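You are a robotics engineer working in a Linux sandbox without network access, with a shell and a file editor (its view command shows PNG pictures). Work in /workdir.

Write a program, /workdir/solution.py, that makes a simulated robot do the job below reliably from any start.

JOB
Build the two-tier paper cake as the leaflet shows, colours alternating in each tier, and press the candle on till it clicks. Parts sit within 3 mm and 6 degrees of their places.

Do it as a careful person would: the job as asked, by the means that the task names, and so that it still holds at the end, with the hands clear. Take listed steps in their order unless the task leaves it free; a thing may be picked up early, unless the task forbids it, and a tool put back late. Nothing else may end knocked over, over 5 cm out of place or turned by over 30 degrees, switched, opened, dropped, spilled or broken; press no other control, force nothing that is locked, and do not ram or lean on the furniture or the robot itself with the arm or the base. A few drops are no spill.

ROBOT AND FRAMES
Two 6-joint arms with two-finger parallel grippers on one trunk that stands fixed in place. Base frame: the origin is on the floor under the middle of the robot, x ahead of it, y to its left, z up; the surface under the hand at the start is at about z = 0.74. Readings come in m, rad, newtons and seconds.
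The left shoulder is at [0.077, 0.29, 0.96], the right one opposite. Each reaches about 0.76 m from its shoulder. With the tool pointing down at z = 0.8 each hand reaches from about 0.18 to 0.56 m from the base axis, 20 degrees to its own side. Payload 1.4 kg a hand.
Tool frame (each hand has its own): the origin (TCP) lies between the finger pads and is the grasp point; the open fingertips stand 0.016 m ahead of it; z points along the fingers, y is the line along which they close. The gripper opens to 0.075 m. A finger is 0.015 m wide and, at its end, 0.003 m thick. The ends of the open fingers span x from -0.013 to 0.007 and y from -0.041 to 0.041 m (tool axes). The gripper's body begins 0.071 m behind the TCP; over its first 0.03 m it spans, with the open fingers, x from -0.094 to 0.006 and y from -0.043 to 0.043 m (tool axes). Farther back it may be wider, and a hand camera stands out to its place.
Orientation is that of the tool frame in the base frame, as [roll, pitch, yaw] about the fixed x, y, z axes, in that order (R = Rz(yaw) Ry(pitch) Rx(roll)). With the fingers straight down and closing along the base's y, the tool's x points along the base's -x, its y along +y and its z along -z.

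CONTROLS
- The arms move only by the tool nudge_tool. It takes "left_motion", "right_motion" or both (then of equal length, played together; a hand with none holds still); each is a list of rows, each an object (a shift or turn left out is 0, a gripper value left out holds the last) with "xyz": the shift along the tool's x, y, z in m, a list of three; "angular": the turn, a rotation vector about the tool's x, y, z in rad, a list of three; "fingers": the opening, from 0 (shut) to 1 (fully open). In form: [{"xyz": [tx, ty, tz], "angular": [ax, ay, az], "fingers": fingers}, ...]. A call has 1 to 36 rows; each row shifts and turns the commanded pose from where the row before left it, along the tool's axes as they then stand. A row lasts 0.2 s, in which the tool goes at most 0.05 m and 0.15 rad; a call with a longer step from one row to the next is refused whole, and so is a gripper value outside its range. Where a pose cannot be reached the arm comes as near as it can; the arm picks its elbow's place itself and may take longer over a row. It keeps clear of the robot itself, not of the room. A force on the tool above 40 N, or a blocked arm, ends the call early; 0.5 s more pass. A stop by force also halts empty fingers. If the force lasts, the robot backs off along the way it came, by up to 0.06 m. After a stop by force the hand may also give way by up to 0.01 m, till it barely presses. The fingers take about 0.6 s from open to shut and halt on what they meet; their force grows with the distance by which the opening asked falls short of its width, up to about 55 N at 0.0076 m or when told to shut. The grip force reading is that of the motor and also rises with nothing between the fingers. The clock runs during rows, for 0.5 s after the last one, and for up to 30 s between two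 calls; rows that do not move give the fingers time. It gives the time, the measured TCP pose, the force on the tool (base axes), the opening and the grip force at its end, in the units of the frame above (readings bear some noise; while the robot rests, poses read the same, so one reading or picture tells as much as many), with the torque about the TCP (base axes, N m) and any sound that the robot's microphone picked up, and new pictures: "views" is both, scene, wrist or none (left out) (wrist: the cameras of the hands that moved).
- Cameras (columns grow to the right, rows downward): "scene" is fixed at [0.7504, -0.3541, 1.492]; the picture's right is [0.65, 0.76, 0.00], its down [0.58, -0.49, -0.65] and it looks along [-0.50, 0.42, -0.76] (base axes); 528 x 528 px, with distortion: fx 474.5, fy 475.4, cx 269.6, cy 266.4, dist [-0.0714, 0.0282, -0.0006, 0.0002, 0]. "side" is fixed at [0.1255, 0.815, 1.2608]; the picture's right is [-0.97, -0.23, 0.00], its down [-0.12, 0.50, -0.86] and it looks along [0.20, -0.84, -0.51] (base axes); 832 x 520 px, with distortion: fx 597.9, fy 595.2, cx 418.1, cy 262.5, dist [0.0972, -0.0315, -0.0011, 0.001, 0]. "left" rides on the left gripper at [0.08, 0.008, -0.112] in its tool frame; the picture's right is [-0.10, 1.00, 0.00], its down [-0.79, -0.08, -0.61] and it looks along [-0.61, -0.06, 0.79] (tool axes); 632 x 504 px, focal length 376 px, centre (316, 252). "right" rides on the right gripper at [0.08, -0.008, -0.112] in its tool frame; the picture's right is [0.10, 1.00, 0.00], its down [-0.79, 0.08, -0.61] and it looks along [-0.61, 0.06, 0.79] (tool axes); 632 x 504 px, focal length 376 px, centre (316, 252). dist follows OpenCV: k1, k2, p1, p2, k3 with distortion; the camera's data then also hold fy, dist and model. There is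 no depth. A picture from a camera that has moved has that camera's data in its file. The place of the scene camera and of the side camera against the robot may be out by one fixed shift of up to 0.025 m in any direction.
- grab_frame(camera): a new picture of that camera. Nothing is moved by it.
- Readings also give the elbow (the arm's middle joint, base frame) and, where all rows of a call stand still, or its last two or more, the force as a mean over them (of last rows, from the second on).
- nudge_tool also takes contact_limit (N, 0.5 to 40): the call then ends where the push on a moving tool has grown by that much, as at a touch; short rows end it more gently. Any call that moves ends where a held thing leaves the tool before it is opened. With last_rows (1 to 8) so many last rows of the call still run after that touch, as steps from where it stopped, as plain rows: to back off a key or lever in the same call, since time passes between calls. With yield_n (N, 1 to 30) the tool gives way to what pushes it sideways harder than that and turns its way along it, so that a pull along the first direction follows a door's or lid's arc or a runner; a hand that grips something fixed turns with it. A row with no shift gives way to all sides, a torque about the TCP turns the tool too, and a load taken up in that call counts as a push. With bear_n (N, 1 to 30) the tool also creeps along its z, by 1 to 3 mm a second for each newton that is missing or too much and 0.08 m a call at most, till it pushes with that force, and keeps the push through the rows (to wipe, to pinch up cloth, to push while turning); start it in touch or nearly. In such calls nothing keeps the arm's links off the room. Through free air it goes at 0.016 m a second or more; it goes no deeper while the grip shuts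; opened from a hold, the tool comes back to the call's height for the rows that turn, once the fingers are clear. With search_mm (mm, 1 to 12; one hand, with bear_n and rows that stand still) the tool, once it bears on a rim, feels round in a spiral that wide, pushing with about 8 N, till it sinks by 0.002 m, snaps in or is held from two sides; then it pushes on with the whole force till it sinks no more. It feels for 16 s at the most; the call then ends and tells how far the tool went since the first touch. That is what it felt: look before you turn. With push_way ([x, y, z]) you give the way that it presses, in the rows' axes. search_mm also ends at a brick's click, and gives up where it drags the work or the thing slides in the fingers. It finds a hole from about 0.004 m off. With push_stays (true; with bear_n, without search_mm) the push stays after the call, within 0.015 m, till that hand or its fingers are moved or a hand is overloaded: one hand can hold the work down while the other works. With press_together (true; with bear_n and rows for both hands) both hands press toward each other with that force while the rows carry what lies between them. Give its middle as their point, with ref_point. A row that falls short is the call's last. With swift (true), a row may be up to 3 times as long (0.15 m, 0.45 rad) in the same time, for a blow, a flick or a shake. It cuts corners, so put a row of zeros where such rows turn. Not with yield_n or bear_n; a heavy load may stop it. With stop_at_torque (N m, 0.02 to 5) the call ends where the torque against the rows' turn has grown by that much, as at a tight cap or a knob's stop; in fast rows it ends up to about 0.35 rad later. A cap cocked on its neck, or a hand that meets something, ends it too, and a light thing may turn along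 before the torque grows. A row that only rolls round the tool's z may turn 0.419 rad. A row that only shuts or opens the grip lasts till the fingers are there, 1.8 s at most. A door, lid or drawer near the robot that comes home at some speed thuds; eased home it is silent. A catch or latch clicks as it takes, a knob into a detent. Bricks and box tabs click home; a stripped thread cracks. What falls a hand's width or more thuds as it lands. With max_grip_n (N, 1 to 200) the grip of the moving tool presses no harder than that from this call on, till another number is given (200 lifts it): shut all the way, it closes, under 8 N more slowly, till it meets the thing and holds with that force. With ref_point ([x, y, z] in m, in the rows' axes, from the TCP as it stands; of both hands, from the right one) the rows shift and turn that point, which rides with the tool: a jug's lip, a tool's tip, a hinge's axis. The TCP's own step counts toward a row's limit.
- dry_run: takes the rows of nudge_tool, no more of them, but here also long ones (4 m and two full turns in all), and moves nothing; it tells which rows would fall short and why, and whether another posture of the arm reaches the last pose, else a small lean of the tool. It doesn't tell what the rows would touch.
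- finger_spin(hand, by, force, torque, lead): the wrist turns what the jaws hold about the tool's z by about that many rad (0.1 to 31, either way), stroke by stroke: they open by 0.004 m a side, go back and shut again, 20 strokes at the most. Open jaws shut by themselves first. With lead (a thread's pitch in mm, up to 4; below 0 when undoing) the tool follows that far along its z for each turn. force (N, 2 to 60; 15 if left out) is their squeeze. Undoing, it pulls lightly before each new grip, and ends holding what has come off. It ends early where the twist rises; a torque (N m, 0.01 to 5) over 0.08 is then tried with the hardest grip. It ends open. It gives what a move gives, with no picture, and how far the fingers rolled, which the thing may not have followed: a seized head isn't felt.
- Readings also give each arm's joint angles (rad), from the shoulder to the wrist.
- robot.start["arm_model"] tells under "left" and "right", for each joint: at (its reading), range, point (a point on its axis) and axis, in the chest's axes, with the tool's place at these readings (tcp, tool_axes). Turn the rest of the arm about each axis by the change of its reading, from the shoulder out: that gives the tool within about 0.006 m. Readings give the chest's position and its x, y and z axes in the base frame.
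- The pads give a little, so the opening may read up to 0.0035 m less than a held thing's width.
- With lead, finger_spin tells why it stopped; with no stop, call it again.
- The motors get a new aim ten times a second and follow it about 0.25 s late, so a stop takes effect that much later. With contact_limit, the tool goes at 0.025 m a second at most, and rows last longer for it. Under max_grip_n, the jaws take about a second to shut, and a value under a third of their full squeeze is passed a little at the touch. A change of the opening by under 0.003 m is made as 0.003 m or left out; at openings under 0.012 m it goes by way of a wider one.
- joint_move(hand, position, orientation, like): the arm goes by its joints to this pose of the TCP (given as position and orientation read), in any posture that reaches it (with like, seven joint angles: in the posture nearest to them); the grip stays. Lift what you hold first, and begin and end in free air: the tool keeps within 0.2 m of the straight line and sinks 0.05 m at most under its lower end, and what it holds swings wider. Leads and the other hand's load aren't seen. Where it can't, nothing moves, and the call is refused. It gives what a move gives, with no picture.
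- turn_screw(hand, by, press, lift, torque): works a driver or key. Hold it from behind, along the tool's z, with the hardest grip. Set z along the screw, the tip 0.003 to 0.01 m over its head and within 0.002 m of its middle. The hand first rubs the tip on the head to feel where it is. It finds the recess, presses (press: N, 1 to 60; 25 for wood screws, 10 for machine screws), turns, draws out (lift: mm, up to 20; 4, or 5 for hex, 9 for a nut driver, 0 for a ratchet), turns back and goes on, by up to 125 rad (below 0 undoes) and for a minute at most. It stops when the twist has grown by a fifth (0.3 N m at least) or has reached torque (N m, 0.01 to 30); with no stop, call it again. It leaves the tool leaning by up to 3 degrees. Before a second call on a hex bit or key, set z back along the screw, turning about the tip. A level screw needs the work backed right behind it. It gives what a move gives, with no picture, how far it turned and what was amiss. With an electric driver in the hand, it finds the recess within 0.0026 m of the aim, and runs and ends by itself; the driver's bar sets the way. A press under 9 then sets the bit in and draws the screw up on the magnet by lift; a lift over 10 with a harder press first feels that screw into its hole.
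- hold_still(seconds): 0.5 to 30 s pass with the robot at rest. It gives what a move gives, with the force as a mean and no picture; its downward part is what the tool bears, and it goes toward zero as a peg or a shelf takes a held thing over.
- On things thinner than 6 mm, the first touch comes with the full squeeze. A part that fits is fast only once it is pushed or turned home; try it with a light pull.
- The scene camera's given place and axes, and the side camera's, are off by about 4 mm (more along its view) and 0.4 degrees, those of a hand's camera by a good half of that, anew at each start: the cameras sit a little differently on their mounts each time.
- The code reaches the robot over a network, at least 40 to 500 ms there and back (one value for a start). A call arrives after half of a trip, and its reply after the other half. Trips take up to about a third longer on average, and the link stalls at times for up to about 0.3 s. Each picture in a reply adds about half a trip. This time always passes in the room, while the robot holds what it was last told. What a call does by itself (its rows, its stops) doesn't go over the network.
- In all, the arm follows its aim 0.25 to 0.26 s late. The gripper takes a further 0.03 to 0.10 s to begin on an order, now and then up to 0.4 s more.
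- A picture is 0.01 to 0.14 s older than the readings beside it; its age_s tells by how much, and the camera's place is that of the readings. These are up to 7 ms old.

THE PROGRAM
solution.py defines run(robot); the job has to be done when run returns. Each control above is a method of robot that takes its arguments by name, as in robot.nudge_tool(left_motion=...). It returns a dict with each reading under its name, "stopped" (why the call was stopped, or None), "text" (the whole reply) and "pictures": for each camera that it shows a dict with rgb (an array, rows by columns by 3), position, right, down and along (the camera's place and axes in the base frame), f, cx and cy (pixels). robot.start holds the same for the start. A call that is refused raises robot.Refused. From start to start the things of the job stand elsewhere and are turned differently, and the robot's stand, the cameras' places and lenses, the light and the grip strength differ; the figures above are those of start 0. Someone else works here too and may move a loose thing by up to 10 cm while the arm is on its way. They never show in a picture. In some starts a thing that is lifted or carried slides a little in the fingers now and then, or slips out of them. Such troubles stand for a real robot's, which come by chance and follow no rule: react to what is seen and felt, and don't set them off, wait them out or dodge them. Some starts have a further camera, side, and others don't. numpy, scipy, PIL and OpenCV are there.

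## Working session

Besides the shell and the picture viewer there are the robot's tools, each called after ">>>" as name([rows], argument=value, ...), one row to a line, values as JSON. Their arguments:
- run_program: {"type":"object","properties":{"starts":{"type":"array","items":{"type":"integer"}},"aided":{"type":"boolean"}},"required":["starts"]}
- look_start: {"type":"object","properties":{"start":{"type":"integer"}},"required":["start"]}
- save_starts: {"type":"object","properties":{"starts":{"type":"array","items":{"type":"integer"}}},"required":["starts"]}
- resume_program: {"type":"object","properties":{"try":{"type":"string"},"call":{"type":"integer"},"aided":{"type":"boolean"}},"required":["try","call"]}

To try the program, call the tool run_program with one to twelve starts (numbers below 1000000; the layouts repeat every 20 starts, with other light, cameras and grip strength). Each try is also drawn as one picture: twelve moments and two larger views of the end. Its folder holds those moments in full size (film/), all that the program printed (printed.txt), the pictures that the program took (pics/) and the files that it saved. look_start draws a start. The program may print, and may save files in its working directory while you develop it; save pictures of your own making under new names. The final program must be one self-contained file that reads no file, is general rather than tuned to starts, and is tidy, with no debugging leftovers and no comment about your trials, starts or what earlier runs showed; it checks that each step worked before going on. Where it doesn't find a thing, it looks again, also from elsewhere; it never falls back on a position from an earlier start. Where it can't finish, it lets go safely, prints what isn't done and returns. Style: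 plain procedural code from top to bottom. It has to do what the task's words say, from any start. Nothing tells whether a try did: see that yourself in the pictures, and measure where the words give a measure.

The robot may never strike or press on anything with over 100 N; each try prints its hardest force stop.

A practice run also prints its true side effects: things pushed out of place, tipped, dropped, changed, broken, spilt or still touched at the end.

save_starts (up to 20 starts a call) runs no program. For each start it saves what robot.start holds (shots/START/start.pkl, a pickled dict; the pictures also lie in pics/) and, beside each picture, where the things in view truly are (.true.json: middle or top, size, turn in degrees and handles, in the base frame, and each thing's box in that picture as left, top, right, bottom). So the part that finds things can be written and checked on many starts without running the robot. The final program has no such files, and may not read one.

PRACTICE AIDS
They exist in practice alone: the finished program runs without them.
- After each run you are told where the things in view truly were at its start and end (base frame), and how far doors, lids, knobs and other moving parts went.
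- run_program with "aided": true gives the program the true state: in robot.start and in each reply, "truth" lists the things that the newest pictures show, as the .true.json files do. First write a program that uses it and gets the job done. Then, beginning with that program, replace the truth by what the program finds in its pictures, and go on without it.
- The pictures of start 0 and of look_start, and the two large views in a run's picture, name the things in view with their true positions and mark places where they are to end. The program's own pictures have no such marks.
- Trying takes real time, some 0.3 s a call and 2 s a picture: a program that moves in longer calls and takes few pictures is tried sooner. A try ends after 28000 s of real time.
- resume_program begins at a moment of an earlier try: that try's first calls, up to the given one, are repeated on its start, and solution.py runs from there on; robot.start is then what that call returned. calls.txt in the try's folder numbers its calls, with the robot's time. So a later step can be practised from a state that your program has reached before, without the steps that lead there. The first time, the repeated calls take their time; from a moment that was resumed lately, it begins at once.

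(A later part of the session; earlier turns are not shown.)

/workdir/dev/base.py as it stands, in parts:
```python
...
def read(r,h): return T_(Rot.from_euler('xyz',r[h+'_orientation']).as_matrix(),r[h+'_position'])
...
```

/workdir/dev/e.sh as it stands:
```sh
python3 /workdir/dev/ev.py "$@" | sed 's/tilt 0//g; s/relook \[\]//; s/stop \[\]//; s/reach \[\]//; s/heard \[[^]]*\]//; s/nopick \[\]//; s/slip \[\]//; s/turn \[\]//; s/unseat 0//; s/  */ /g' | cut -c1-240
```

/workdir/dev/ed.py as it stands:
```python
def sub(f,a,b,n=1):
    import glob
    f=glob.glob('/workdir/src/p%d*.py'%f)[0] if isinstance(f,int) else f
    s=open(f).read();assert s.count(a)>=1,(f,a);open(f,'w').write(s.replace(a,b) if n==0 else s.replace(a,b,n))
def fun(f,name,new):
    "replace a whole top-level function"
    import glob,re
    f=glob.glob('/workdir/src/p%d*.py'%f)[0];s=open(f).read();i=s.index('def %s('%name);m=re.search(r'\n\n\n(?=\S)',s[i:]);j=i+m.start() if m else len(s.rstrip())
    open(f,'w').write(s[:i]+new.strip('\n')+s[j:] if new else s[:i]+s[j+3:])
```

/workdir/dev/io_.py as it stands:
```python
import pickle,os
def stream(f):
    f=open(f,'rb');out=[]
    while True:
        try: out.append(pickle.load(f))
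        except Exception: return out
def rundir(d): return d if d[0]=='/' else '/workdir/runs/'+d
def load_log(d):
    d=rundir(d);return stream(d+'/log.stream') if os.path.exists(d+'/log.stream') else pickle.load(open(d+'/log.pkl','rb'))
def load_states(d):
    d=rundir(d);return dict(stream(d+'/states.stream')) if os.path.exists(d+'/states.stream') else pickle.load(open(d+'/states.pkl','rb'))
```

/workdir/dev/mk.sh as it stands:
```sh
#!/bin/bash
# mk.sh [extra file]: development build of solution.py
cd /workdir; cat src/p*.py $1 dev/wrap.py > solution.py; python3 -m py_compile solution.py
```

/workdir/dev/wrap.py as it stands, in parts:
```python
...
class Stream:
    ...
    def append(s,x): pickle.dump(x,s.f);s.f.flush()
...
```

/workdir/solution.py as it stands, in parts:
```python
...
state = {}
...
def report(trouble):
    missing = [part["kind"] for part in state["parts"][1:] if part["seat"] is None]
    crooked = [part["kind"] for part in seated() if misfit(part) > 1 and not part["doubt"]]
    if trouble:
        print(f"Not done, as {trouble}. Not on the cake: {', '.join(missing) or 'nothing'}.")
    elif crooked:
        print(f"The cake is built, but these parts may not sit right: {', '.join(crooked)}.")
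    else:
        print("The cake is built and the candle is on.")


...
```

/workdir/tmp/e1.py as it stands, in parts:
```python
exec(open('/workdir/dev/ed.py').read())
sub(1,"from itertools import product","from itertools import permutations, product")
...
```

View /workdir/runs/051_start484/film.png

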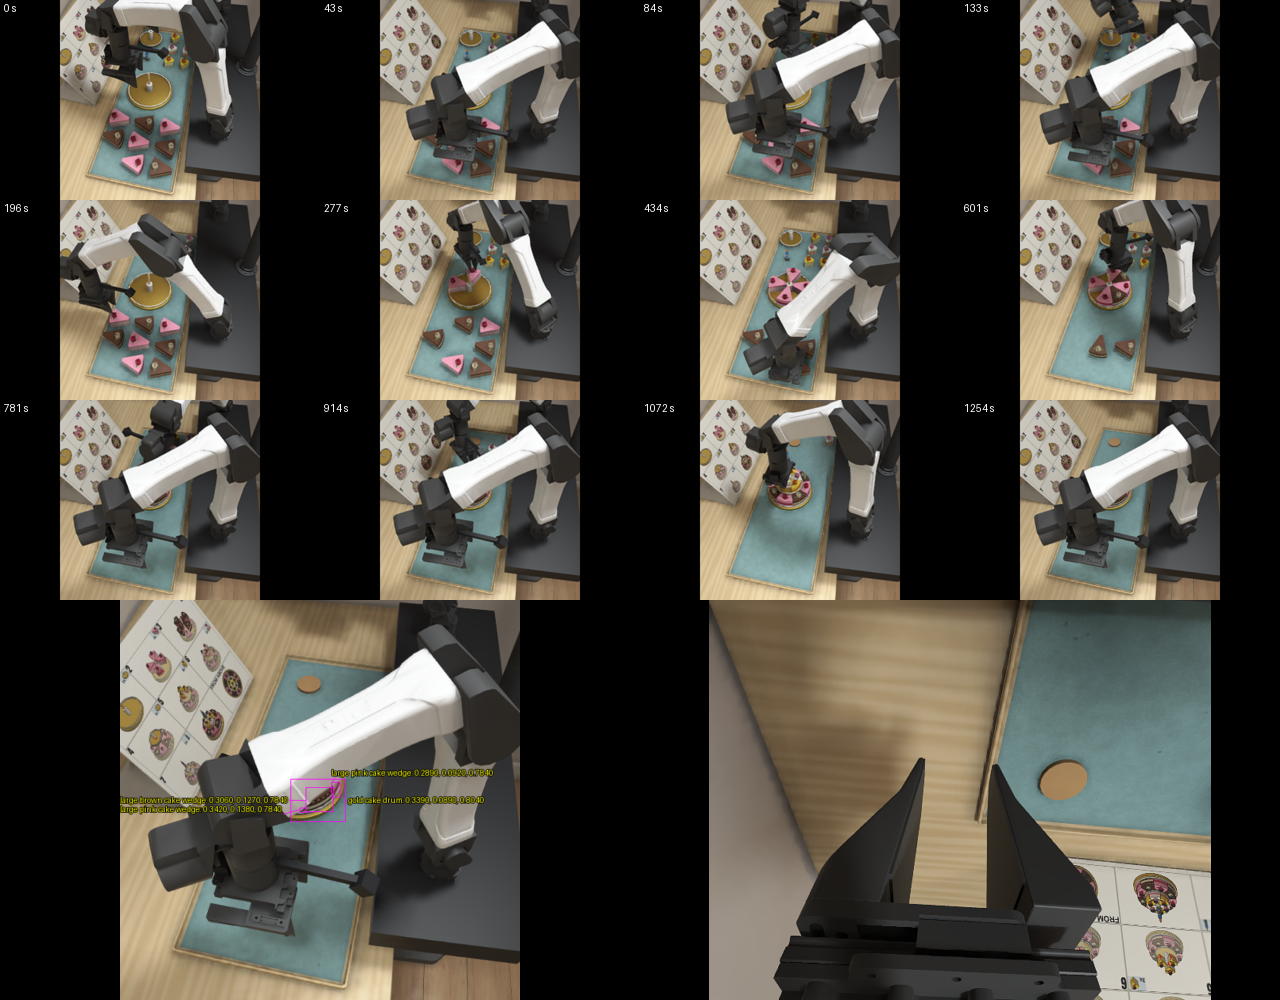

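>>> run_program(starts=[1009,1010,1011,1012,1013,1014,1015,1016,1017,1018,1019,1000])

```text
start 1009: the program ran to its end; ended at 1233 s after 663 calls; force stops 0; side effects: none; picture: runs/052_start1009/film.png
truly, at the start (base frame, m): gold cake drum middle [0.438, -0.029, 0.804], turned -88.0 degrees; large pink cake wedge middle [0.313, 0.135, 0.772], turned 2.0 degrees; large brown cake wedge middle [0.314, 0.215, 0.772], turned -178.0 degrees; large pink cake wedge middle [0.408, 0.218, 0.772], turned 2.0 degrees; large brown cake wedge middle [0.308, 0.295, 0.772], turned 2.0 degrees; large pink cake wedge middle [0.409, 0.298, 0.772], turned -178.0 degrees; large brown cake wedge middle [0.414, 0.138, 0.772], turned -178.0 degrees; large pink cake wedge middle [0.509, 0.142, 0.772], turned 2.0 degrees; large brown cake wedge middle [0.51, 0.222, 0.772], turned -178.0 degrees; small tier board middle [0.496, -0.327, 0.778], turned -88.0 degrees; small yellow cake wedge middle [0.321, -0.205, 0.768], turned 11.0 degrees; small white cake wedge middle [0.324, -0.285, 0.768], turned -5.0 degrees; small yellow cake wedge middle [0.391, -0.202, 0.768], turned -9.0 degrees; small white cake wedge middle [0.327, -0.365, 0.768], turned 8.0 degrees; small yellow cake wedge middle [0.397, -0.363, 0.768], turned 14.0 degrees; small white cake wedge middle [0.394, -0.282, 0.768], turned -2.0 degrees
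truly, at the end (base frame, m): gold cake drum middle [0.438, -0.029, 0.804], turned -88.0 degrees; large pink cake wedge middle [0.438, -0.078, 0.784], turned -88.0 degrees; large brown cake wedge middle [0.401, 0.006, 0.784], turned 137.0 degrees; large pink cake wedge middle [0.437, 0.021, 0.784], turned 91.0 degrees; large brown cake wedge middle [0.473, -0.063, 0.784], turned -43.0 degrees; large pink cake wedge middle [0.388, -0.029, 0.784], turned -178.0 degrees; large brown cake wedge middle [0.403, -0.063, 0.784], turned -134.0 degrees; large pink cake wedge middle [0.488, -0.028, 0.784], turned 2.0 degrees; large brown cake wedge middle [0.472, 0.006, 0.784], turned 46.0 degrees; small tier board middle [0.438, -0.028, 0.823], turned -11.0 degrees; small yellow cake wedge middle [0.409, -0.014, 0.824], turned 152.0 degrees; small white cake wedge middle [0.436, 0.003, 0.824], turned 93.0 degrees; small yellow cake wedge middle [0.439, -0.06, 0.824], turned -88.0 degrees; small white cake wedge middle [0.411, -0.046, 0.824], turned -149.0 degrees; small yellow cake wedge middle [0.464, -0.011, 0.824], turned 32.0 degrees; small white cake wedge middle [0.466, -0.043, 0.824], turned -28.0 degrees
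The cake is built and the candle is on.

start 1010: the program ran to its end; ended at 971 s after 530 calls; force stops 0; side effects: none; picture: runs/052_start1010/film.png
truly, at the start (base frame, m): gold cake drum middle [0.385, 0.097, 0.804], turned -90.0 degrees; large pink cake wedge middle [0.265, 0.265, 0.772], turned 0.0 degrees; large brown cake wedge middle [0.269, 0.345, 0.772], turned 180.0 degrees; large pink cake wedge middle [0.364, 0.345, 0.772], turned 0.0 degrees; large brown cake wedge middle [0.266, 0.425, 0.772], turned 0.0 degrees; large pink cake wedge middle [0.367, 0.425, 0.772], turned 180.0 degrees; large brown cake wedge middle [0.367, 0.265, 0.772], turned 180.0 degrees; large pink cake wedge middle [0.461, 0.264, 0.772], turned 0.0 degrees; large brown cake wedge middle [0.465, 0.344, 0.772], turned 180.0 degrees; small tier board middle [0.432, -0.203, 0.778], turned -90.0 degrees; small yellow cake wedge middle [0.261, -0.075, 0.768], turned 9.0 degrees; small white cake wedge middle [0.261, -0.155, 0.768], turned -7.0 degrees; small yellow cake wedge middle [0.331, -0.075, 0.768], turned -11.0 degrees; small white cake wedge middle [0.261, -0.235, 0.768], turned 6.0 degrees; small yellow cake wedge middle [0.331, -0.236, 0.768], turned 12.0 degrees; small white cake wedge middle [0.331, -0.155, 0.768], turned -4.0 degrees
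truly, at the end (base frame, m): gold cake drum middle [0.384, 0.097, 0.804], turned -90.0 degrees; large pink cake wedge middle [0.384, 0.146, 0.784], turned 90.0 degrees; large brown cake wedge middle [0.349, 0.132, 0.784], turned 135.0 degrees; large pink cake wedge middle [0.383, 0.048, 0.784], turned -91.0 degrees; large brown cake wedge middle [0.419, 0.131, 0.784], turned 45.0 degrees; large pink cake wedge middle [0.335, 0.098, 0.784], turned 180.0 degrees; large brown cake wedge middle [0.418, 0.061, 0.784], turned -46.0 degrees; large pink cake wedge middle [0.434, 0.097, 0.784], turned 0.0 degrees; large brown cake wedge middle [0.348, 0.062, 0.784], turned -136.0 degrees; small tier board middle [0.385, 0.096, 0.823], turned 0.0 degrees; small yellow cake wedge middle [0.412, 0.111, 0.824], turned 28.0 degrees; small white cake wedge middle [0.412, 0.08, 0.824], turned -32.0 degrees; small yellow cake wedge middle [0.384, 0.065, 0.824], turned -91.0 degrees; small white cake wedge middle [0.358, 0.081, 0.824], turned -151.0 degrees; small yellow cake wedge middle [0.357, 0.113, 0.824], turned 148.0 degrees; small white cake wedge middle [0.385, 0.127, 0.824], turned 87.0 degrees
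The cake is built and the candle is on.

start 1011: the program ran to its end; ended at 1126 s after 636 calls; force stops 0; side effects: none; picture: runs/052_start1011/film.png
truly, at the start (base frame, m): gold cake drum middle [0.326, 0.06, 0.804], turned -88.0 degrees; large pink cake wedge middle [0.2, 0.223, 0.772], turned 2.0 degrees; large brown cake wedge middle [0.2, 0.303, 0.772], turned -178.0 degrees; large pink cake wedge middle [0.294, 0.307, 0.772], turned 2.0 degrees; large brown cake wedge middle [0.193, 0.382, 0.772], turned 2.0 degrees; large pink cake wedge middle [0.294, 0.387, 0.772], turned -178.0 degrees; large brown cake wedge middle [0.301, 0.227, 0.772], turned -178.0 degrees; large pink cake wedge middle [0.396, 0.231, 0.772], turned 2.0 degrees; large brown cake wedge middle [0.396, 0.311, 0.772], turned -178.0 degrees; small tier board middle [0.387, -0.238, 0.778], turned -88.0 degrees; small yellow cake wedge middle [0.211, -0.118, 0.768], turned 11.0 degrees; small white cake wedge middle [0.214, -0.197, 0.768], turned -5.0 degrees; small yellow cake wedge middle [0.281, -0.114, 0.768], turned -9.0 degrees; small white cake wedge middle [0.217, -0.277, 0.768], turned 8.0 degrees; small yellow cake wedge middle [0.287, -0.275, 0.768], turned 14.0 degrees; small white cake wedge middle [0.284, -0.194, 0.768], turned -2.0 degrees
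truly, at the end (base frame, m): gold cake drum middle [0.326, 0.06, 0.804], turned -88.0 degrees; large pink cake wedge middle [0.325, 0.11, 0.784], turned 92.0 degrees; large brown cake wedge middle [0.363, 0.028, 0.784], turned -42.0 degrees; large pink cake wedge middle [0.328, 0.01, 0.784], turned -88.0 degrees; large brown cake wedge middle [0.36, 0.096, 0.784], turned 48.0 degrees; large pink cake wedge middle [0.277, 0.059, 0.784], turned -179.0 degrees; large brown cake wedge middle [0.291, 0.094, 0.784], turned 136.0 degrees; large pink cake wedge middle [0.377, 0.063, 0.784], turned 3.0 degrees; large brown cake wedge middle [0.293, 0.024, 0.784], turned -134.0 degrees; small tier board middle [0.326, 0.06, 0.823], turned -147.0 degrees; small yellow cake wedge middle [0.327, 0.028, 0.824], turned -89.0 degrees; small white cake wedge middle [0.299, 0.044, 0.824], turned -149.0 degrees; small yellow cake wedge middle [0.353, 0.076, 0.824], turned 30.0 degrees; small white cake wedge middle [0.354, 0.045, 0.824], turned -29.0 degrees; small yellow cake wedge middle [0.298, 0.075, 0.824], turned 151.0 degrees; small white cake wedge middle [0.326, 0.09, 0.824], turned 91.0 degrees
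The cake is built and the candle is on.

start 1012: the program ran to its end; ended at 1190 s after 612 calls; force stops 0; side effects: none; picture: runs/052_start1012/film.png
truly, at the start (base frame, m): gold cake drum middle [0.447, 0.093, 0.804], turned -90.0 degrees; large pink cake wedge middle [0.327, 0.261, 0.772], turned 0.0 degrees; large brown cake wedge middle [0.33, 0.341, 0.772], turned -180.0 degrees; large pink cake wedge middle [0.425, 0.341, 0.772], turned 0.0 degrees; large brown cake wedge middle [0.327, 0.421, 0.772], turned 0.0 degrees; large pink cake wedge middle [0.428, 0.421, 0.772], turned -180.0 degrees; large brown cake wedge middle [0.428, 0.261, 0.772], turned -180.0 degrees; large pink cake wedge middle [0.523, 0.261, 0.772], turned 0.0 degrees; large brown cake wedge middle [0.526, 0.341, 0.772], turned -180.0 degrees; small tier board middle [0.519, -0.245, 0.777], turned -32.0 degrees; small yellow cake wedge middle [0.325, -0.08, 0.768], turned 9.0 degrees; small white cake wedge middle [0.325, -0.159, 0.768], turned -7.0 degrees; small yellow cake wedge middle [0.395, -0.079, 0.768], turned -11.0 degrees; small white cake wedge middle [0.326, -0.24, 0.768], turned 6.0 degrees; small yellow cake wedge middle [0.396, -0.24, 0.768], turned 12.0 degrees; small white cake wedge middle [0.395, -0.159, 0.768], turned -4.0 degrees
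truly, at the end (base frame, m): gold cake drum middle [0.447, 0.093, 0.804], turned -90.0 degrees; large pink cake wedge middle [0.447, 0.043, 0.784], turned -90.0 degrees; large brown cake wedge middle [0.481, 0.129, 0.784], turned 46.0 degrees; large pink cake wedge middle [0.497, 0.095, 0.784], turned 1.0 degrees; large brown cake wedge middle [0.413, 0.057, 0.784], turned -135.0 degrees; large pink cake wedge middle [0.398, 0.092, 0.784], turned -178.0 degrees; large brown cake wedge middle [0.483, 0.059, 0.784], turned -44.0 degrees; large pink cake wedge middle [0.446, 0.142, 0.784], turned 91.0 degrees; large brown cake wedge middle [0.412, 0.128, 0.784], turned 137.0 degrees; small tier board middle [0.448, 0.094, 0.823], turned 69.0 degrees; small yellow cake wedge middle [0.475, 0.109, 0.824], turned 29.0 degrees; small white cake wedge middle [0.447, 0.124, 0.824], turned 89.0 degrees; small yellow cake wedge middle [0.448, 0.062, 0.824], turned -90.0 degrees; small white cake wedge middle [0.42, 0.077, 0.824], turned -149.0 degrees; small yellow cake wedge middle [0.419, 0.109, 0.824], turned 150.0 degrees; small white cake wedge middle [0.475, 0.078, 0.824], turned -30.0 degrees
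The cake is built and the candle is on.

start 1013: the program ran to its end; ended at 1354 s after 682 calls; force stops 0; side effects: none; picture: runs/052_start1013/film.png
truly, at the start (base frame, m): gold cake drum middle [0.55, 0.11, 0.804], turned -90.0 degrees; large pink cake wedge middle [0.43, 0.278, 0.772], turned 0.0 degrees; large brown cake wedge middle [0.434, 0.358, 0.772], turned -180.0 degrees; large pink cake wedge middle [0.528, 0.358, 0.772], turned 0.0 degrees; large brown cake wedge middle [0.43, 0.438, 0.772], turned 0.0 degrees; large pink cake wedge middle [0.532, 0.438, 0.772], turned -180.0 degrees; large brown cake wedge middle [0.532, 0.278, 0.772], turned -180.0 degrees; large pink cake wedge middle [0.626, 0.278, 0.772], turned 0.0 degrees; large brown cake wedge middle [0.63, 0.358, 0.772], turned 180.0 degrees; small tier board middle [0.622, -0.194, 0.778], turned 171.0 degrees; small yellow cake wedge middle [0.427, -0.062, 0.768], turned 9.0 degrees; small white cake wedge middle [0.427, -0.142, 0.768], turned -7.0 degrees; small yellow cake wedge middle [0.497, -0.061, 0.768], turned -11.0 degrees; small white cake wedge middle [0.427, -0.222, 0.768], turned 6.0 degrees; small yellow cake wedge middle [0.495, -0.178, 0.768], turned -148.0 degrees; small white cake wedge middle [0.657, -0.073, 0.768], turned 1.0 degrees
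truly, at the end (base frame, m): gold cake drum middle [0.55, 0.11, 0.804], turned -90.0 degrees; large pink cake wedge middle [0.549, 0.16, 0.784], turned 90.0 degrees; large brown cake wedge middle [0.584, 0.145, 0.784], turned 45.0 degrees; large pink cake wedge middle [0.501, 0.111, 0.784], turned 180.0 degrees; large brown cake wedge middle [0.584, 0.075, 0.784], turned -46.0 degrees; large pink cake wedge middle [0.549, 0.061, 0.784], turned -90.0 degrees; large brown cake wedge middle [0.515, 0.145, 0.784], turned 135.0 degrees; large pink cake wedge middle [0.6, 0.11, 0.784], turned 0.0 degrees; large brown cake wedge middle [0.514, 0.075, 0.784], turned -135.0 degrees; small tier board middle [0.55, 0.111, 0.823], turned -159.0 degrees; small yellow cake wedge middle [0.522, 0.127, 0.824], turned 150.0 degrees; small white cake wedge middle [0.577, 0.095, 0.824], turned -31.0 degrees; small yellow cake wedge middle [0.577, 0.126, 0.824], turned 29.0 degrees; small white cake wedge middle [0.523, 0.095, 0.824], turned -151.0 degrees; small yellow cake wedge middle [0.55, 0.08, 0.824], turned -91.0 degrees; small white cake wedge middle [0.55, 0.142, 0.824], turned 90.0 degrees
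The cake is built and the candle is on.

start 1014: the program ran to its end; ended at 1293 s after 671 calls; force stops 0; side effects: none; picture: runs/052_start1014/film.png
truly, at the start (base frame, m): gold cake drum middle [0.505, 0.076, 0.804], turned -90.0 degrees; large pink cake wedge middle [0.386, 0.245, 0.772], turned 0.0 degrees; large brown cake wedge middle [0.39, 0.325, 0.772], turned 180.0 degrees; large pink cake wedge middle [0.485, 0.324, 0.772], turned 0.0 degrees; large brown cake wedge middle [0.387, 0.405, 0.772], turned 0.0 degrees; large pink cake wedge middle [0.488, 0.404, 0.772], turned 180.0 degrees; large brown cake wedge middle [0.488, 0.244, 0.772], turned 180.0 degrees; large pink cake wedge middle [0.582, 0.244, 0.772], turned 0.0 degrees; large brown cake wedge middle [0.586, 0.324, 0.772], turned 180.0 degrees; small tier board middle [0.552, -0.224, 0.778], turned -90.0 degrees; small yellow cake wedge middle [0.381, -0.096, 0.768], turned 9.0 degrees; small white cake wedge middle [0.381, -0.175, 0.768], turned -7.0 degrees; small yellow cake wedge middle [0.451, -0.095, 0.768], turned -11.0 degrees; small white cake wedge middle [0.381, -0.256, 0.768], turned 6.0 degrees; small yellow cake wedge middle [0.451, -0.256, 0.768], turned 12.0 degrees; small white cake wedge middle [0.451, -0.175, 0.768], turned -4.0 degrees
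truly, at the end (base frame, m): gold cake drum middle [0.505, 0.076, 0.804], turned -90.0 degrees; large pink cake wedge middle [0.503, 0.026, 0.784], turned -91.0 degrees; large brown cake wedge middle [0.54, 0.11, 0.784], turned 45.0 degrees; large pink cake wedge middle [0.506, 0.126, 0.784], turned 89.0 degrees; large brown cake wedge middle [0.539, 0.041, 0.784], turned -46.0 degrees; large pink cake wedge middle [0.455, 0.077, 0.784], turned 180.0 degrees; large brown cake wedge middle [0.469, 0.043, 0.784], turned -136.0 degrees; large pink cake wedge middle [0.555, 0.076, 0.784], turned -1.0 degrees; large brown cake wedge middle [0.47, 0.112, 0.784], turned 134.0 degrees; small tier board middle [0.505, 0.077, 0.823], turned -46.0 degrees; small yellow cake wedge middle [0.533, 0.092, 0.824], turned 28.0 degrees; small white cake wedge middle [0.504, 0.109, 0.824], turned 88.0 degrees; small yellow cake wedge middle [0.503, 0.045, 0.824], turned -93.0 degrees; small white cake wedge middle [0.477, 0.062, 0.824], turned -154.0 degrees; small yellow cake wedge middle [0.478, 0.094, 0.824], turned 148.0 degrees; small white cake wedge middle [0.531, 0.06, 0.824], turned -32.0 degrees
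The cake is built and the candle is on.

start 1015: the program ran to its end; ended at 1123 s after 592 calls; force stops 0; side effects: none; picture: runs/052_start1015/film.png
truly, at the start (base frame, m): gold cake drum middle [0.493, 0.063, 0.804], turned -90.0 degrees; large pink cake wedge middle [0.375, 0.232, 0.772], turned 0.0 degrees; large brown cake wedge middle [0.379, 0.312, 0.772], turned 180.0 degrees; large pink cake wedge middle [0.473, 0.311, 0.772], turned 0.0 degrees; large brown cake wedge middle [0.376, 0.392, 0.772], turned 0.0 degrees; large pink cake wedge middle [0.477, 0.391, 0.772], turned 180.0 degrees; large brown cake wedge middle [0.476, 0.231, 0.772], turned 180.0 degrees; large pink cake wedge middle [0.571, 0.23, 0.772], turned 0.0 degrees; large brown cake wedge middle [0.575, 0.31, 0.772], turned 180.0 degrees; small tier board middle [0.559, -0.225, 0.778], turned -71.0 degrees; small yellow cake wedge middle [0.369, -0.109, 0.768], turned 9.0 degrees; small white cake wedge middle [0.368, -0.188, 0.768], turned -7.0 degrees; small yellow cake wedge middle [0.439, -0.108, 0.768], turned -11.0 degrees; small white cake wedge middle [0.367, -0.269, 0.768], turned 6.0 degrees; small yellow cake wedge middle [0.437, -0.27, 0.768], turned 12.0 degrees; small white cake wedge middle [0.438, -0.189, 0.768], turned -4.0 degrees
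truly, at the end (base frame, m): gold cake drum middle [0.493, 0.063, 0.804], turned -90.0 degrees; large pink cake wedge middle [0.493, 0.113, 0.784], turned 90.0 degrees; large brown cake wedge middle [0.529, 0.097, 0.784], turned 45.0 degrees; large pink cake wedge middle [0.493, 0.013, 0.784], turned -90.0 degrees; large brown cake wedge middle [0.527, 0.028, 0.784], turned -45.0 degrees; large pink cake wedge middle [0.443, 0.063, 0.784], turned -180.0 degrees; large brown cake wedge middle [0.456, 0.028, 0.784], turned -135.0 degrees; large pink cake wedge middle [0.544, 0.062, 0.784], turned 0.0 degrees; large brown cake wedge middle [0.457, 0.098, 0.784], turned 135.0 degrees; small tier board middle [0.493, 0.062, 0.823], turned -25.0 degrees; small yellow cake wedge middle [0.52, 0.077, 0.824], turned 30.0 degrees; small white cake wedge middle [0.493, 0.093, 0.824], turned 89.0 degrees; small yellow cake wedge middle [0.492, 0.03, 0.824], turned -92.0 degrees; small white cake wedge middle [0.465, 0.047, 0.824], turned -152.0 degrees; small yellow cake wedge middle [0.466, 0.079, 0.824], turned 149.0 degrees; small white cake wedge middle [0.519, 0.046, 0.824], turned -30.0 degrees
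The cake is built and the candle is on.

start 1016: the program ran to its end; ended at 1097 s after 534 calls; force stops 0; side effects: none; picture: runs/052_start1016/film.png
truly, at the start (base frame, m): gold cake drum middle [0.391, 0.13, 0.804], turned -90.0 degrees; large pink cake wedge middle [0.271, 0.297, 0.772], turned 0.0 degrees; large brown cake wedge middle [0.274, 0.377, 0.772], turned -180.0 degrees; large pink cake wedge middle [0.368, 0.378, 0.772], turned 0.0 degrees; large brown cake wedge middle [0.27, 0.457, 0.772], turned 0.0 degrees; large pink cake wedge middle [0.371, 0.458, 0.772], turned -180.0 degrees; large brown cake wedge middle [0.372, 0.298, 0.772], turned -180.0 degrees; large pink cake wedge middle [0.467, 0.298, 0.772], turned 0.0 degrees; large brown cake wedge middle [0.47, 0.378, 0.772], turned -180.0 degrees; small tier board middle [0.44, -0.134, 0.778], turned 88.0 degrees; small yellow cake wedge middle [0.27, -0.043, 0.768], turned 9.0 degrees; small white cake wedge middle [0.27, -0.122, 0.768], turned -7.0 degrees; small yellow cake wedge middle [0.34, -0.042, 0.768], turned -11.0 degrees; small white cake wedge middle [0.271, -0.203, 0.768], turned 6.0 degrees; small yellow cake wedge middle [0.341, -0.203, 0.768], turned 12.0 degrees; small white cake wedge middle [0.34, -0.122, 0.768], turned -4.0 degrees
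truly, at the end (base frame, m): gold cake drum middle [0.391, 0.13, 0.804], turned -90.0 degrees; large pink cake wedge middle [0.391, 0.08, 0.784], turned -90.0 degrees; large brown cake wedge middle [0.355, 0.163, 0.784], turned 136.0 degrees; large pink cake wedge middle [0.44, 0.131, 0.784], turned 0.0 degrees; large brown cake wedge middle [0.426, 0.095, 0.784], turned -45.0 degrees; large pink cake wedge middle [0.341, 0.129, 0.784], turned -179.0 degrees; large brown cake wedge middle [0.357, 0.094, 0.784], turned -135.0 degrees; large pink cake wedge middle [0.391, 0.18, 0.784], turned 91.0 degrees; large brown cake wedge middle [0.425, 0.166, 0.784], turned 46.0 degrees; small tier board middle [0.391, 0.13, 0.823], turned 59.0 degrees; small yellow cake wedge middle [0.363, 0.146, 0.824], turned 152.0 degrees; small white cake wedge middle [0.419, 0.115, 0.824], turned -29.0 degrees; small yellow cake wedge middle [0.418, 0.147, 0.824], turned 31.0 degrees; small white cake wedge middle [0.365, 0.113, 0.824], turned -148.0 degrees; small yellow cake wedge middle [0.393, 0.098, 0.824], turned -88.0 degrees; small white cake wedge middle [0.39, 0.162, 0.824], turned 91.0 degrees
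The cake is built and the candle is on.

start 1017: the program ran to its end; ended at 1220 s after 559 calls; force stops 0; side effects: none; picture: runs/052_start1017/film.png
truly, at the start (base frame, m): gold cake drum middle [0.4, 0.119, 0.804], turned -92.0 degrees; large pink cake wedge middle [0.285, 0.291, 0.772], turned -2.0 degrees; large brown cake wedge middle [0.291, 0.371, 0.772], turned 178.0 degrees; large pink cake wedge middle [0.386, 0.368, 0.772], turned -2.0 degrees; large brown cake wedge middle [0.291, 0.451, 0.772], turned -2.0 degrees; large pink cake wedge middle [0.392, 0.448, 0.772], turned 178.0 degrees; large brown cake wedge middle [0.387, 0.288, 0.772], turned 178.0 degrees; large pink cake wedge middle [0.481, 0.285, 0.772], turned -2.0 degrees; large brown cake wedge middle [0.487, 0.364, 0.772], turned 178.0 degrees; small tier board middle [0.465, -0.207, 0.778], turned 68.0 degrees; small yellow cake wedge middle [0.271, -0.049, 0.768], turned 7.0 degrees; small white cake wedge middle [0.269, -0.128, 0.768], turned -9.0 degrees; small yellow cake wedge middle [0.341, -0.051, 0.768], turned -13.0 degrees; small white cake wedge middle [0.266, -0.209, 0.768], turned 4.0 degrees; small yellow cake wedge middle [0.336, -0.212, 0.768], turned 10.0 degrees; small white cake wedge middle [0.339, -0.131, 0.768], turned -6.0 degrees
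truly, at the end (base frame, m): gold cake drum middle [0.4, 0.119, 0.804], turned -92.0 degrees; large pink cake wedge middle [0.398, 0.069, 0.784], turned -93.0 degrees; large brown cake wedge middle [0.367, 0.155, 0.784], turned 134.0 degrees; large pink cake wedge middle [0.449, 0.118, 0.784], turned -2.0 degrees; large brown cake wedge middle [0.365, 0.085, 0.784], turned -138.0 degrees; large pink cake wedge middle [0.35, 0.121, 0.784], turned 178.0 degrees; large brown cake wedge middle [0.434, 0.083, 0.784], turned -48.0 degrees; large pink cake wedge middle [0.401, 0.169, 0.784], turned 89.0 degrees; large brown cake wedge middle [0.435, 0.153, 0.784], turned 44.0 degrees; small tier board middle [0.4, 0.119, 0.823], turned 158.0 degrees; small yellow cake wedge middle [0.372, 0.136, 0.824], turned 148.0 degrees; small white cake wedge middle [0.401, 0.15, 0.824], turned 87.0 degrees; small yellow cake wedge middle [0.428, 0.133, 0.824], turned 28.0 degrees; small white cake wedge middle [0.373, 0.104, 0.824], turned -152.0 degrees; small yellow cake wedge middle [0.399, 0.087, 0.824], turned -92.0 degrees; small white cake wedge middle [0.426, 0.102, 0.824], turned -33.0 degrees
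The cake is built and the candle is on.

start 1018: the program ran to its end; ended at 1273 s after 579 calls; force stops 0; side effects: none; picture: runs/052_start1018/film.png
truly, at the start (base frame, m): gold cake drum middle [0.388, 0.093, 0.804], turned -88.0 degrees; large pink cake wedge middle [0.261, 0.256, 0.772], turned 2.0 degrees; large brown cake wedge middle [0.261, 0.336, 0.772], turned -178.0 degrees; large pink cake wedge middle [0.356, 0.34, 0.772], turned 2.0 degrees; large brown cake wedge middle [0.255, 0.416, 0.772], turned 2.0 degrees; large pink cake wedge middle [0.356, 0.42, 0.772], turned -178.0 degrees; large brown cake wedge middle [0.363, 0.261, 0.772], turned -178.0 degrees; large pink cake wedge middle [0.457, 0.265, 0.772], turned 2.0 degrees; large brown cake wedge middle [0.457, 0.345, 0.772], turned -178.0 degrees; small tier board middle [0.449, -0.204, 0.778], turned -88.0 degrees; small yellow cake wedge middle [0.273, -0.084, 0.768], turned 11.0 degrees; small white cake wedge middle [0.276, -0.163, 0.768], turned -5.0 degrees; small yellow cake wedge middle [0.343, -0.08, 0.768], turned -9.0 degrees; small white cake wedge middle [0.279, -0.244, 0.768], turned 8.0 degrees; small yellow cake wedge middle [0.349, -0.241, 0.768], turned 14.0 degrees; small white cake wedge middle [0.346, -0.16, 0.768], turned -2.0 degrees
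truly, at the end (base frame, m): gold cake drum middle [0.388, 0.094, 0.804], turned -88.0 degrees; large pink cake wedge middle [0.386, 0.143, 0.784], turned 93.0 degrees; large brown cake wedge middle [0.351, 0.127, 0.784], turned 138.0 degrees; large pink cake wedge middle [0.437, 0.096, 0.784], turned 2.0 degrees; large brown cake wedge middle [0.422, 0.131, 0.784], turned 48.0 degrees; large pink cake wedge middle [0.339, 0.091, 0.784], turned -177.0 degrees; large brown cake wedge middle [0.425, 0.06, 0.784], turned -43.0 degrees; large pink cake wedge middle [0.39, 0.044, 0.784], turned -88.0 degrees; large brown cake wedge middle [0.354, 0.057, 0.784], turned -133.0 degrees; small tier board middle [0.388, 0.094, 0.823], turned 108.0 degrees; small yellow cake wedge middle [0.389, 0.062, 0.824], turned -88.0 degrees; small white cake wedge middle [0.387, 0.126, 0.824], turned 92.0 degrees; small yellow cake wedge middle [0.415, 0.111, 0.824], turned 32.0 degrees; small white cake wedge middle [0.362, 0.077, 0.824], turned -147.0 degrees; small yellow cake wedge middle [0.361, 0.108, 0.824], turned 153.0 degrees; small white cake wedge middle [0.416, 0.079, 0.824], turned -28.0 degrees
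The cake is built and the candle is on.

start 1019: the program ran to its end; ended at 1213 s after 627 calls; force stops 0; side effects: none; picture: runs/052_start1019/film.png
truly, at the start (base frame, m): gold cake drum middle [0.512, 0.069, 0.804], turned 102.0 degrees; large pink cake wedge middle [0.436, 0.242, 0.772], turned -2.0 degrees; large brown cake wedge middle [0.442, 0.322, 0.772], turned 178.0 degrees; large pink cake wedge middle [0.537, 0.318, 0.772], turned -2.0 degrees; large brown cake wedge middle [0.442, 0.402, 0.772], turned -2.0 degrees; large pink cake wedge middle [0.543, 0.398, 0.772], turned 178.0 degrees; large brown cake wedge middle [0.537, 0.238, 0.772], turned 178.0 degrees; large pink cake wedge middle [0.632, 0.235, 0.772], turned -2.0 degrees; large brown cake wedge middle [0.638, 0.315, 0.772], turned 178.0 degrees; small tier board middle [0.587, -0.232, 0.778], turned -92.0 degrees; small yellow cake wedge middle [0.42, -0.098, 0.768], turned 7.0 degrees; small white cake wedge middle [0.418, -0.178, 0.768], turned -9.0 degrees; small yellow cake wedge middle [0.49, -0.1, 0.768], turned -13.0 degrees; small white cake wedge middle [0.415, -0.258, 0.768], turned 4.0 degrees; small yellow cake wedge middle [0.485, -0.261, 0.768], turned 10.0 degrees; small white cake wedge middle [0.488, -0.18, 0.768], turned -6.0 degrees
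truly, at the end (base frame, m): gold cake drum middle [0.512, 0.069, 0.804], turned 102.0 degrees; large pink cake wedge middle [0.512, 0.119, 0.784], turned 90.0 degrees; large brown cake wedge middle [0.547, 0.104, 0.784], turned 45.0 degrees; large pink cake wedge middle [0.463, 0.071, 0.784], turned 179.0 degrees; large brown cake wedge middle [0.547, 0.034, 0.784], turned -46.0 degrees; large pink cake wedge middle [0.511, 0.019, 0.784], turned -91.0 degrees; large brown cake wedge middle [0.477, 0.105, 0.784], turned 134.0 degrees; large pink cake wedge middle [0.561, 0.068, 0.784], turned -1.0 degrees; large brown cake wedge middle [0.476, 0.034, 0.784], turned -137.0 degrees; small tier board middle [0.512, 0.069, 0.823], turned -51.0 degrees; small yellow cake wedge middle [0.54, 0.085, 0.824], turned 29.0 degrees; small white cake wedge middle [0.513, 0.101, 0.824], turned 87.0 degrees; small yellow cake wedge middle [0.508, 0.037, 0.824], turned -92.0 degrees; small white cake wedge middle [0.483, 0.055, 0.824], turned -152.0 degrees; small yellow cake wedge middle [0.486, 0.087, 0.824], turned 147.0 degrees; small white cake wedge middle [0.538, 0.052, 0.824], turned -33.0 degrees
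The cake is built and the candle is on.

start 1000: the program ran to its end; ended at 1313 s after 660 calls; force stops 0; side effects: none; picture: runs/052_start1000/film.png
truly, at the start (base frame, m): gold cake drum middle [0.27, 0.071, 0.804], turned 4.0 degrees; large pink cake wedge middle [0.211, 0.233, 0.772], turned 1.0 degrees; large brown cake wedge middle [0.212, 0.313, 0.772], turned -179.0 degrees; large pink cake wedge middle [0.307, 0.315, 0.772], turned 1.0 degrees; large brown cake wedge middle [0.207, 0.393, 0.772], turned 1.0 degrees; large pink cake wedge middle [0.309, 0.396, 0.772], turned -179.0 degrees; large brown cake wedge middle [0.312, 0.236, 0.772], turned -179.0 degrees; large pink cake wedge middle [0.407, 0.238, 0.772], turned 1.0 degrees; large brown cake wedge middle [0.408, 0.318, 0.772], turned -179.0 degrees; small tier board middle [0.389, -0.231, 0.778], turned -89.0 degrees; small yellow cake wedge middle [0.215, -0.107, 0.768], turned 10.0 degrees; small white cake wedge middle [0.217, -0.186, 0.768], turned -6.0 degrees; small yellow cake wedge middle [0.285, -0.105, 0.768], turned -10.0 degrees; small white cake wedge middle [0.219, -0.267, 0.768], turned 7.0 degrees; small yellow cake wedge middle [0.289, -0.266, 0.768], turned 13.0 degrees; small white cake wedge middle [0.287, -0.185, 0.768], turned -3.0 degrees
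truly, at the end (base frame, m): gold cake drum middle [0.27, 0.071, 0.804], turned 4.0 degrees; large pink cake wedge middle [0.267, 0.12, 0.784], turned 92.0 degrees; large brown cake wedge middle [0.233, 0.104, 0.784], turned 137.0 degrees; large pink cake wedge middle [0.272, 0.021, 0.784], turned -89.0 degrees; large brown cake wedge middle [0.303, 0.107, 0.784], turned 47.0 degrees; large pink cake wedge middle [0.221, 0.069, 0.784], turned -178.0 degrees; large brown cake wedge middle [0.237, 0.035, 0.784], turned -134.0 degrees; large pink cake wedge middle [0.32, 0.072, 0.784], turned 2.0 degrees; large brown cake wedge middle [0.306, 0.038, 0.784], turned -43.0 degrees; small tier board middle [0.27, 0.071, 0.823], turned 14.0 degrees; small yellow cake wedge middle [0.269, 0.039, 0.824], turned -88.0 degrees; small white cake wedge middle [0.243, 0.055, 0.824], turned -148.0 degrees; small yellow cake wedge middle [0.295, 0.087, 0.824], turned 31.0 degrees; small white cake wedge middle [0.297, 0.056, 0.824], turned -27.0 degrees; small yellow cake wedge middle [0.241, 0.086, 0.824], turned 151.0 degrees; small white cake wedge middle [0.269, 0.102, 0.824], turned 91.0 degrees
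the board part slipped out of the fingers
The cake is built and the candle is on.
```

```bash
cd /workdir; cat dev/ev.py; ls runs/052_start1009 runs/052_start1009/pics | head -20
```

```text
# ev.py runs... : summary of aided runs
import pickle,sys,re,numpy as np,glob
exec(open('/workdir/dev/io_.py').read())
def wrap(a,p=360): return (a+p/2)%p-p/2
def judge(T):
    D=[t for t in T if 'drum' in t['name']];out='';ph=[]
    if not D: return 'no drum'
    for nm,n,r,z in (('large',8,49.5,784),('small',6,31.7,824)):
        W=[t for t in T if t['name'].startswith(nm) and 'wedge' in t['name']];c=np.array(D[0]['centre'][:2])*1e3
        on=[t for t in W if np.hypot(*(np.array(t['centre'][:2])*1e3-c))<70]
        if not on: out+=' %s none'%nm;continue
        p=np.array([t['centre'] for t in on])*1e3-[*c,z];a=np.degrees(np.arctan2(p[:,1],p[:,0]));second=np.array([('brown' in t['name'] or 'white' in t['name']) for t in on])
        b=a-second*360/n;f=np.degrees(np.angle(np.exp(1j*np.radians(b)*n/2).sum()))/(n/2);s=a-wrap(b-f,720/n);ph.append(f)
        e=np.linalg.norm(p-np.c_[r*np.cos(np.radians(s)),r*np.sin(np.radians(s)),0*s],axis=1);y=wrap(np.array([t['yaw'] for t in on])-s)
        out+=' %s %d/%d max %.1fmm %.1fdeg tilt %d'%(nm,len(on),n,e.max(),abs(y).max(),max(t['tilt'] for t in on))
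    if len(ph)==2: out+=' phase %.1f'%wrap(ph[1]-ph[0],30)
    return out
if __name__=='__main__':
  for d in sum((sorted(glob.glob('/workdir/runs/%s*'%a)) for a in sys.argv[1:]),[]):
    tr=open(d+'/trace.txt').read();L=load_log(d);T=[r['truth'] for n,_,r in L if n=='grab_frame' and r.get('truth')]
    print(d.split('/')[-1],judge(T[-1]) if T else '','| plans',tr.count('PLAN'),'relay',tr.count('seat None'),'insp',tr.count('INSPECT'),'trim',tr.count('TRIM'),'unseat',tr.count('UNSEATED'),'turn',re.findall(r'TURN(?:ED)? (\S+)',tr),'relook',re.findall(r'(\d+) +\S+ RELOOK',tr),'nopick',re.findall(r'(\d+) +\S+ PICK False',tr),'slip',re.findall(r'(\d+) +\S+ !!.*left the tool',tr),'stop',re.findall(r'(\d+) +\S+ !! \S+ stopped.*(?:blocked|force)',tr),'reach',re.findall(r'(\d+) +\S+ !!.*out of reach',tr),'heard',re.findall(r'(\d+) +\S+ !!.*heard: ([^\']*)',tr),'est %.1f/%.1f'%tuple(np.array(re.findall(r':([\d.]+)/([\d.]+)',re.findall(r'SEATED .*',tr)[-1]),float).max(0)),re.findall(r'misfits(.*)',tr)[-1],open(d+'/printed.txt').read().split('\n')[-3].replace('The cake is built and the candle is on.','OK'))
runs/052_start1009:
calls.txt
film
film.png
pics
printed.txt
solution.py

runs/052_start1009/pics:
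000_left.json
000_left.png
000_right.json
000_right.png
000_scene.json
000_scene.png
000_side.json
000_side.png
011_right.json
011_right.png
013_right.json
```

```bash
cd /workdir; cp solution.py good/solution_052.py; head -3 runs/052_start1009/calls.txt | cut -c1-200; grep -c -i "snap\|click" runs/052_*/calls.txt | tr '\n' ' '; cat > dev/lastpics.py <<'E'
import glob,sys,cv2,numpy as np
ims=[]
for d in sorted(glob.glob('/workdir/runs/%s_*'%sys.argv[1])):
    f=sorted(glob.glob(d+'/pics/*t.png'),key=lambda s:int(s.split('/')[-1].split('_')[0]))[-int(sys.argv[2]) if len(sys.argv)>2 else -1]
    im=cv2.imread(f)[20:400,126:506].copy();cv2.putText(im,d.split('start')[-1],(5,20),0,0.7,(255,255,255),2);ims.append(im)
while len(ims)%4: ims.append(0*ims[0])
cv2.imwrite('/workdir/tmp/m.png',np.vstack([np.hstack(ims[i:i+4]) for i in range(0,len(ims),4)]))
E
python3 dev/lastpics.py 052
```

```text
1 1.1 s joint_move
2 1.2 s dry_run
3 6.6 s nudge_tool
runs/052_start1000/calls.txt:0 runs/052_start1009/calls.txt:0 runs/052_start1010/calls.txt:0 runs/052_start1011/calls.txt:0 runs/052_start1012/calls.txt:0 runs/052_start1013/calls.txt:0 runs/052_start1014/calls.txt:0 runs/052_start1015/calls.txt:0 runs/052_start1016/calls.txt:0 runs/052_start1017/calls.txt:0 runs/052_start1018/calls.txt:0 runs/052_start1019/calls.txt:0 
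```

View /workdir/tmp/m.png

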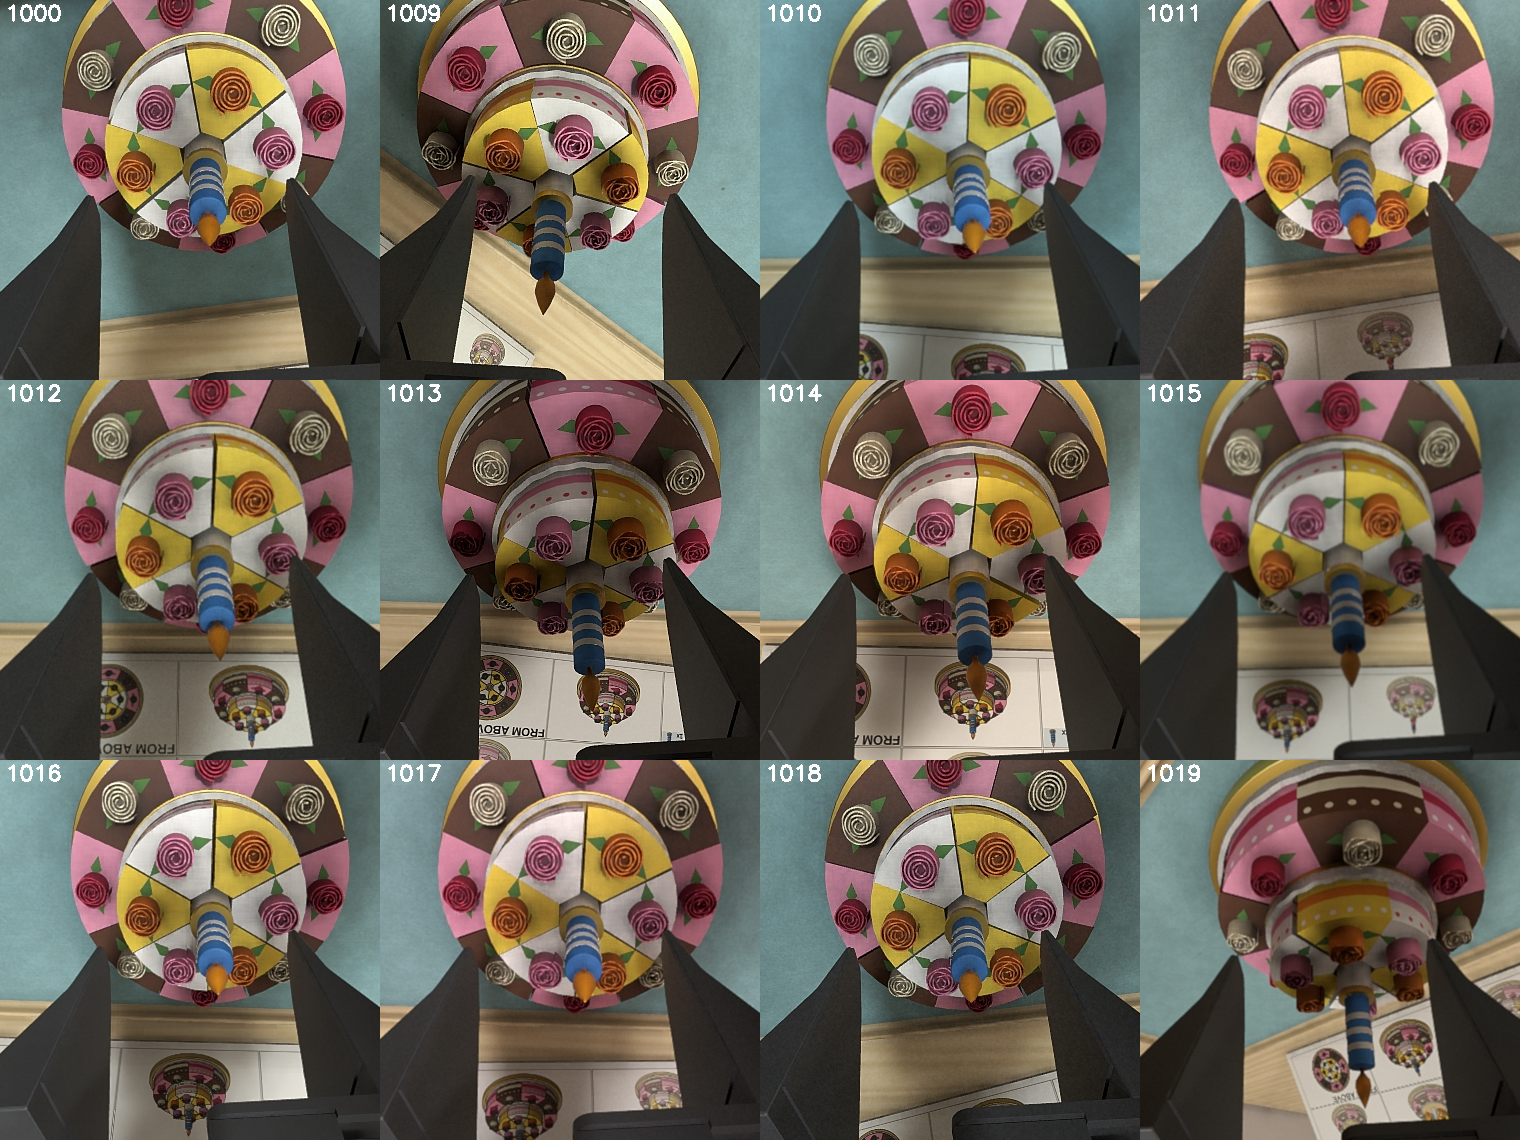

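```bash
cd /workdir; cat > tmp/e2.py <<'E'
exec(open('/workdir/dev/ed.py').read())
sub(7,'''    else:
        print("The cake is built and the candle is on.")''','''    elif not state["clicked"]:
        print("The cake is built and the candle is down, but no click was heard.")
    else:
        print("The cake is built and the candle has clicked home.")''')
sub('/workdir/dev/ev.py',"'The cake is built and the candle is on.','OK'","'The cake is built and the candle has clicked home.','OK'")
E
python3 tmp/e2.py; ls -d runs/* | wc -l; cat runs/*/printed.txt | grep -o "the [a-z]* part slipped" | sort | uniq -c; for r in runs/*; do if grep -q "TOSS\|toss" $r/solution.py 2>/dev/null; then echo ${r:5:3}; fi; done | uniq -c | tr '\n' ' '; echo; grep -l "candle part slipped\|yellow part slipped\|white part slipped\|board part slipped" runs/*/printed.txt | while read f; do echo -n "$f: "; grep -h "slipped\|Not done\|cake is" $f | cut -c1-70 | tr '\n' ';'; echo; done | cut -c1-200
```

```text
276
      8 the board part slipped
     26 the brown part slipped
      6 the candle part slipped
     26 the pink part slipped
     10 the yellow part slipped
      4 039       6 040       8 041       8 043       8 044       8 045       8 046 
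runs/019_start105/printed.txt:     raise RuntimeError(f"the {held['kind']} part slipped out of the fi;RuntimeError: the yellow part slipped out of the fingers;
runs/033_start254/printed.txt: the yellow part slipped out of the fingers;The cake is built and the candle is on.;
runs/034_start263/printed.txt: the board part slipped out of the fingers;the yellow part slipped out of the fingers;the candle part slipped out of the fingers;The cake is built and the candle is on.;
runs/034_start264/printed.txt: the board part slipped out of the fingers;the yellow part slipped out of the fingers;the candle part slipped out of the fingers;The cake is built and the candle is on.;
runs/034_start269/printed.txt: the board part slipped out of the fingers;the yellow part slipped out of the fingers;the candle part slipped out of the fingers;The cake is built and the candle is on.;
runs/034_start273/printed.txt: the brown part slipped out of the fingers;the brown part slipped out of the fingers;the board part slipped out of the fingers;the yellow part slipped out of the fingers;
runs/034_start277/printed.txt: the board part slipped out of the fingers;the yellow part slipped out of the fingers;the candle part slipped out of the fingers;The cake is built and the candle is on.;
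runs/034_start280/printed.txt: the board part slipped out of the fingers;the yellow part slipped out of the fingers;the candle part slipped out of the fingers;The cake is built and the candle is on.;
runs/035_start300/printed.txt: the yellow part slipped out of the fingers;
runs/044_start357/printed.txt: the pink part slipped out of the fingers;the yellow part slipped out of the fingers;Not done, as the yellow part was not found. Not on the cake: yellow, w;
runs/048_start456/printed.txt: the board part slipped out of the fingers;The cake is built and the candle is on.;
runs/052_start1000/printed.txt: the board part slipped out of the fingers;The cake is built and the candle is on.;
```

```bash
cd /workdir; bash dev/mk.sh; rm -rf runs/0[0-3]*/pics runs/04[0-6]*/v*.jpg runs/050*/pics runs/051*/pics runs/04[78]*/pics; df -h . | tail -1
```

```text
/dev/vda        252G   56G   26G  69% /
```

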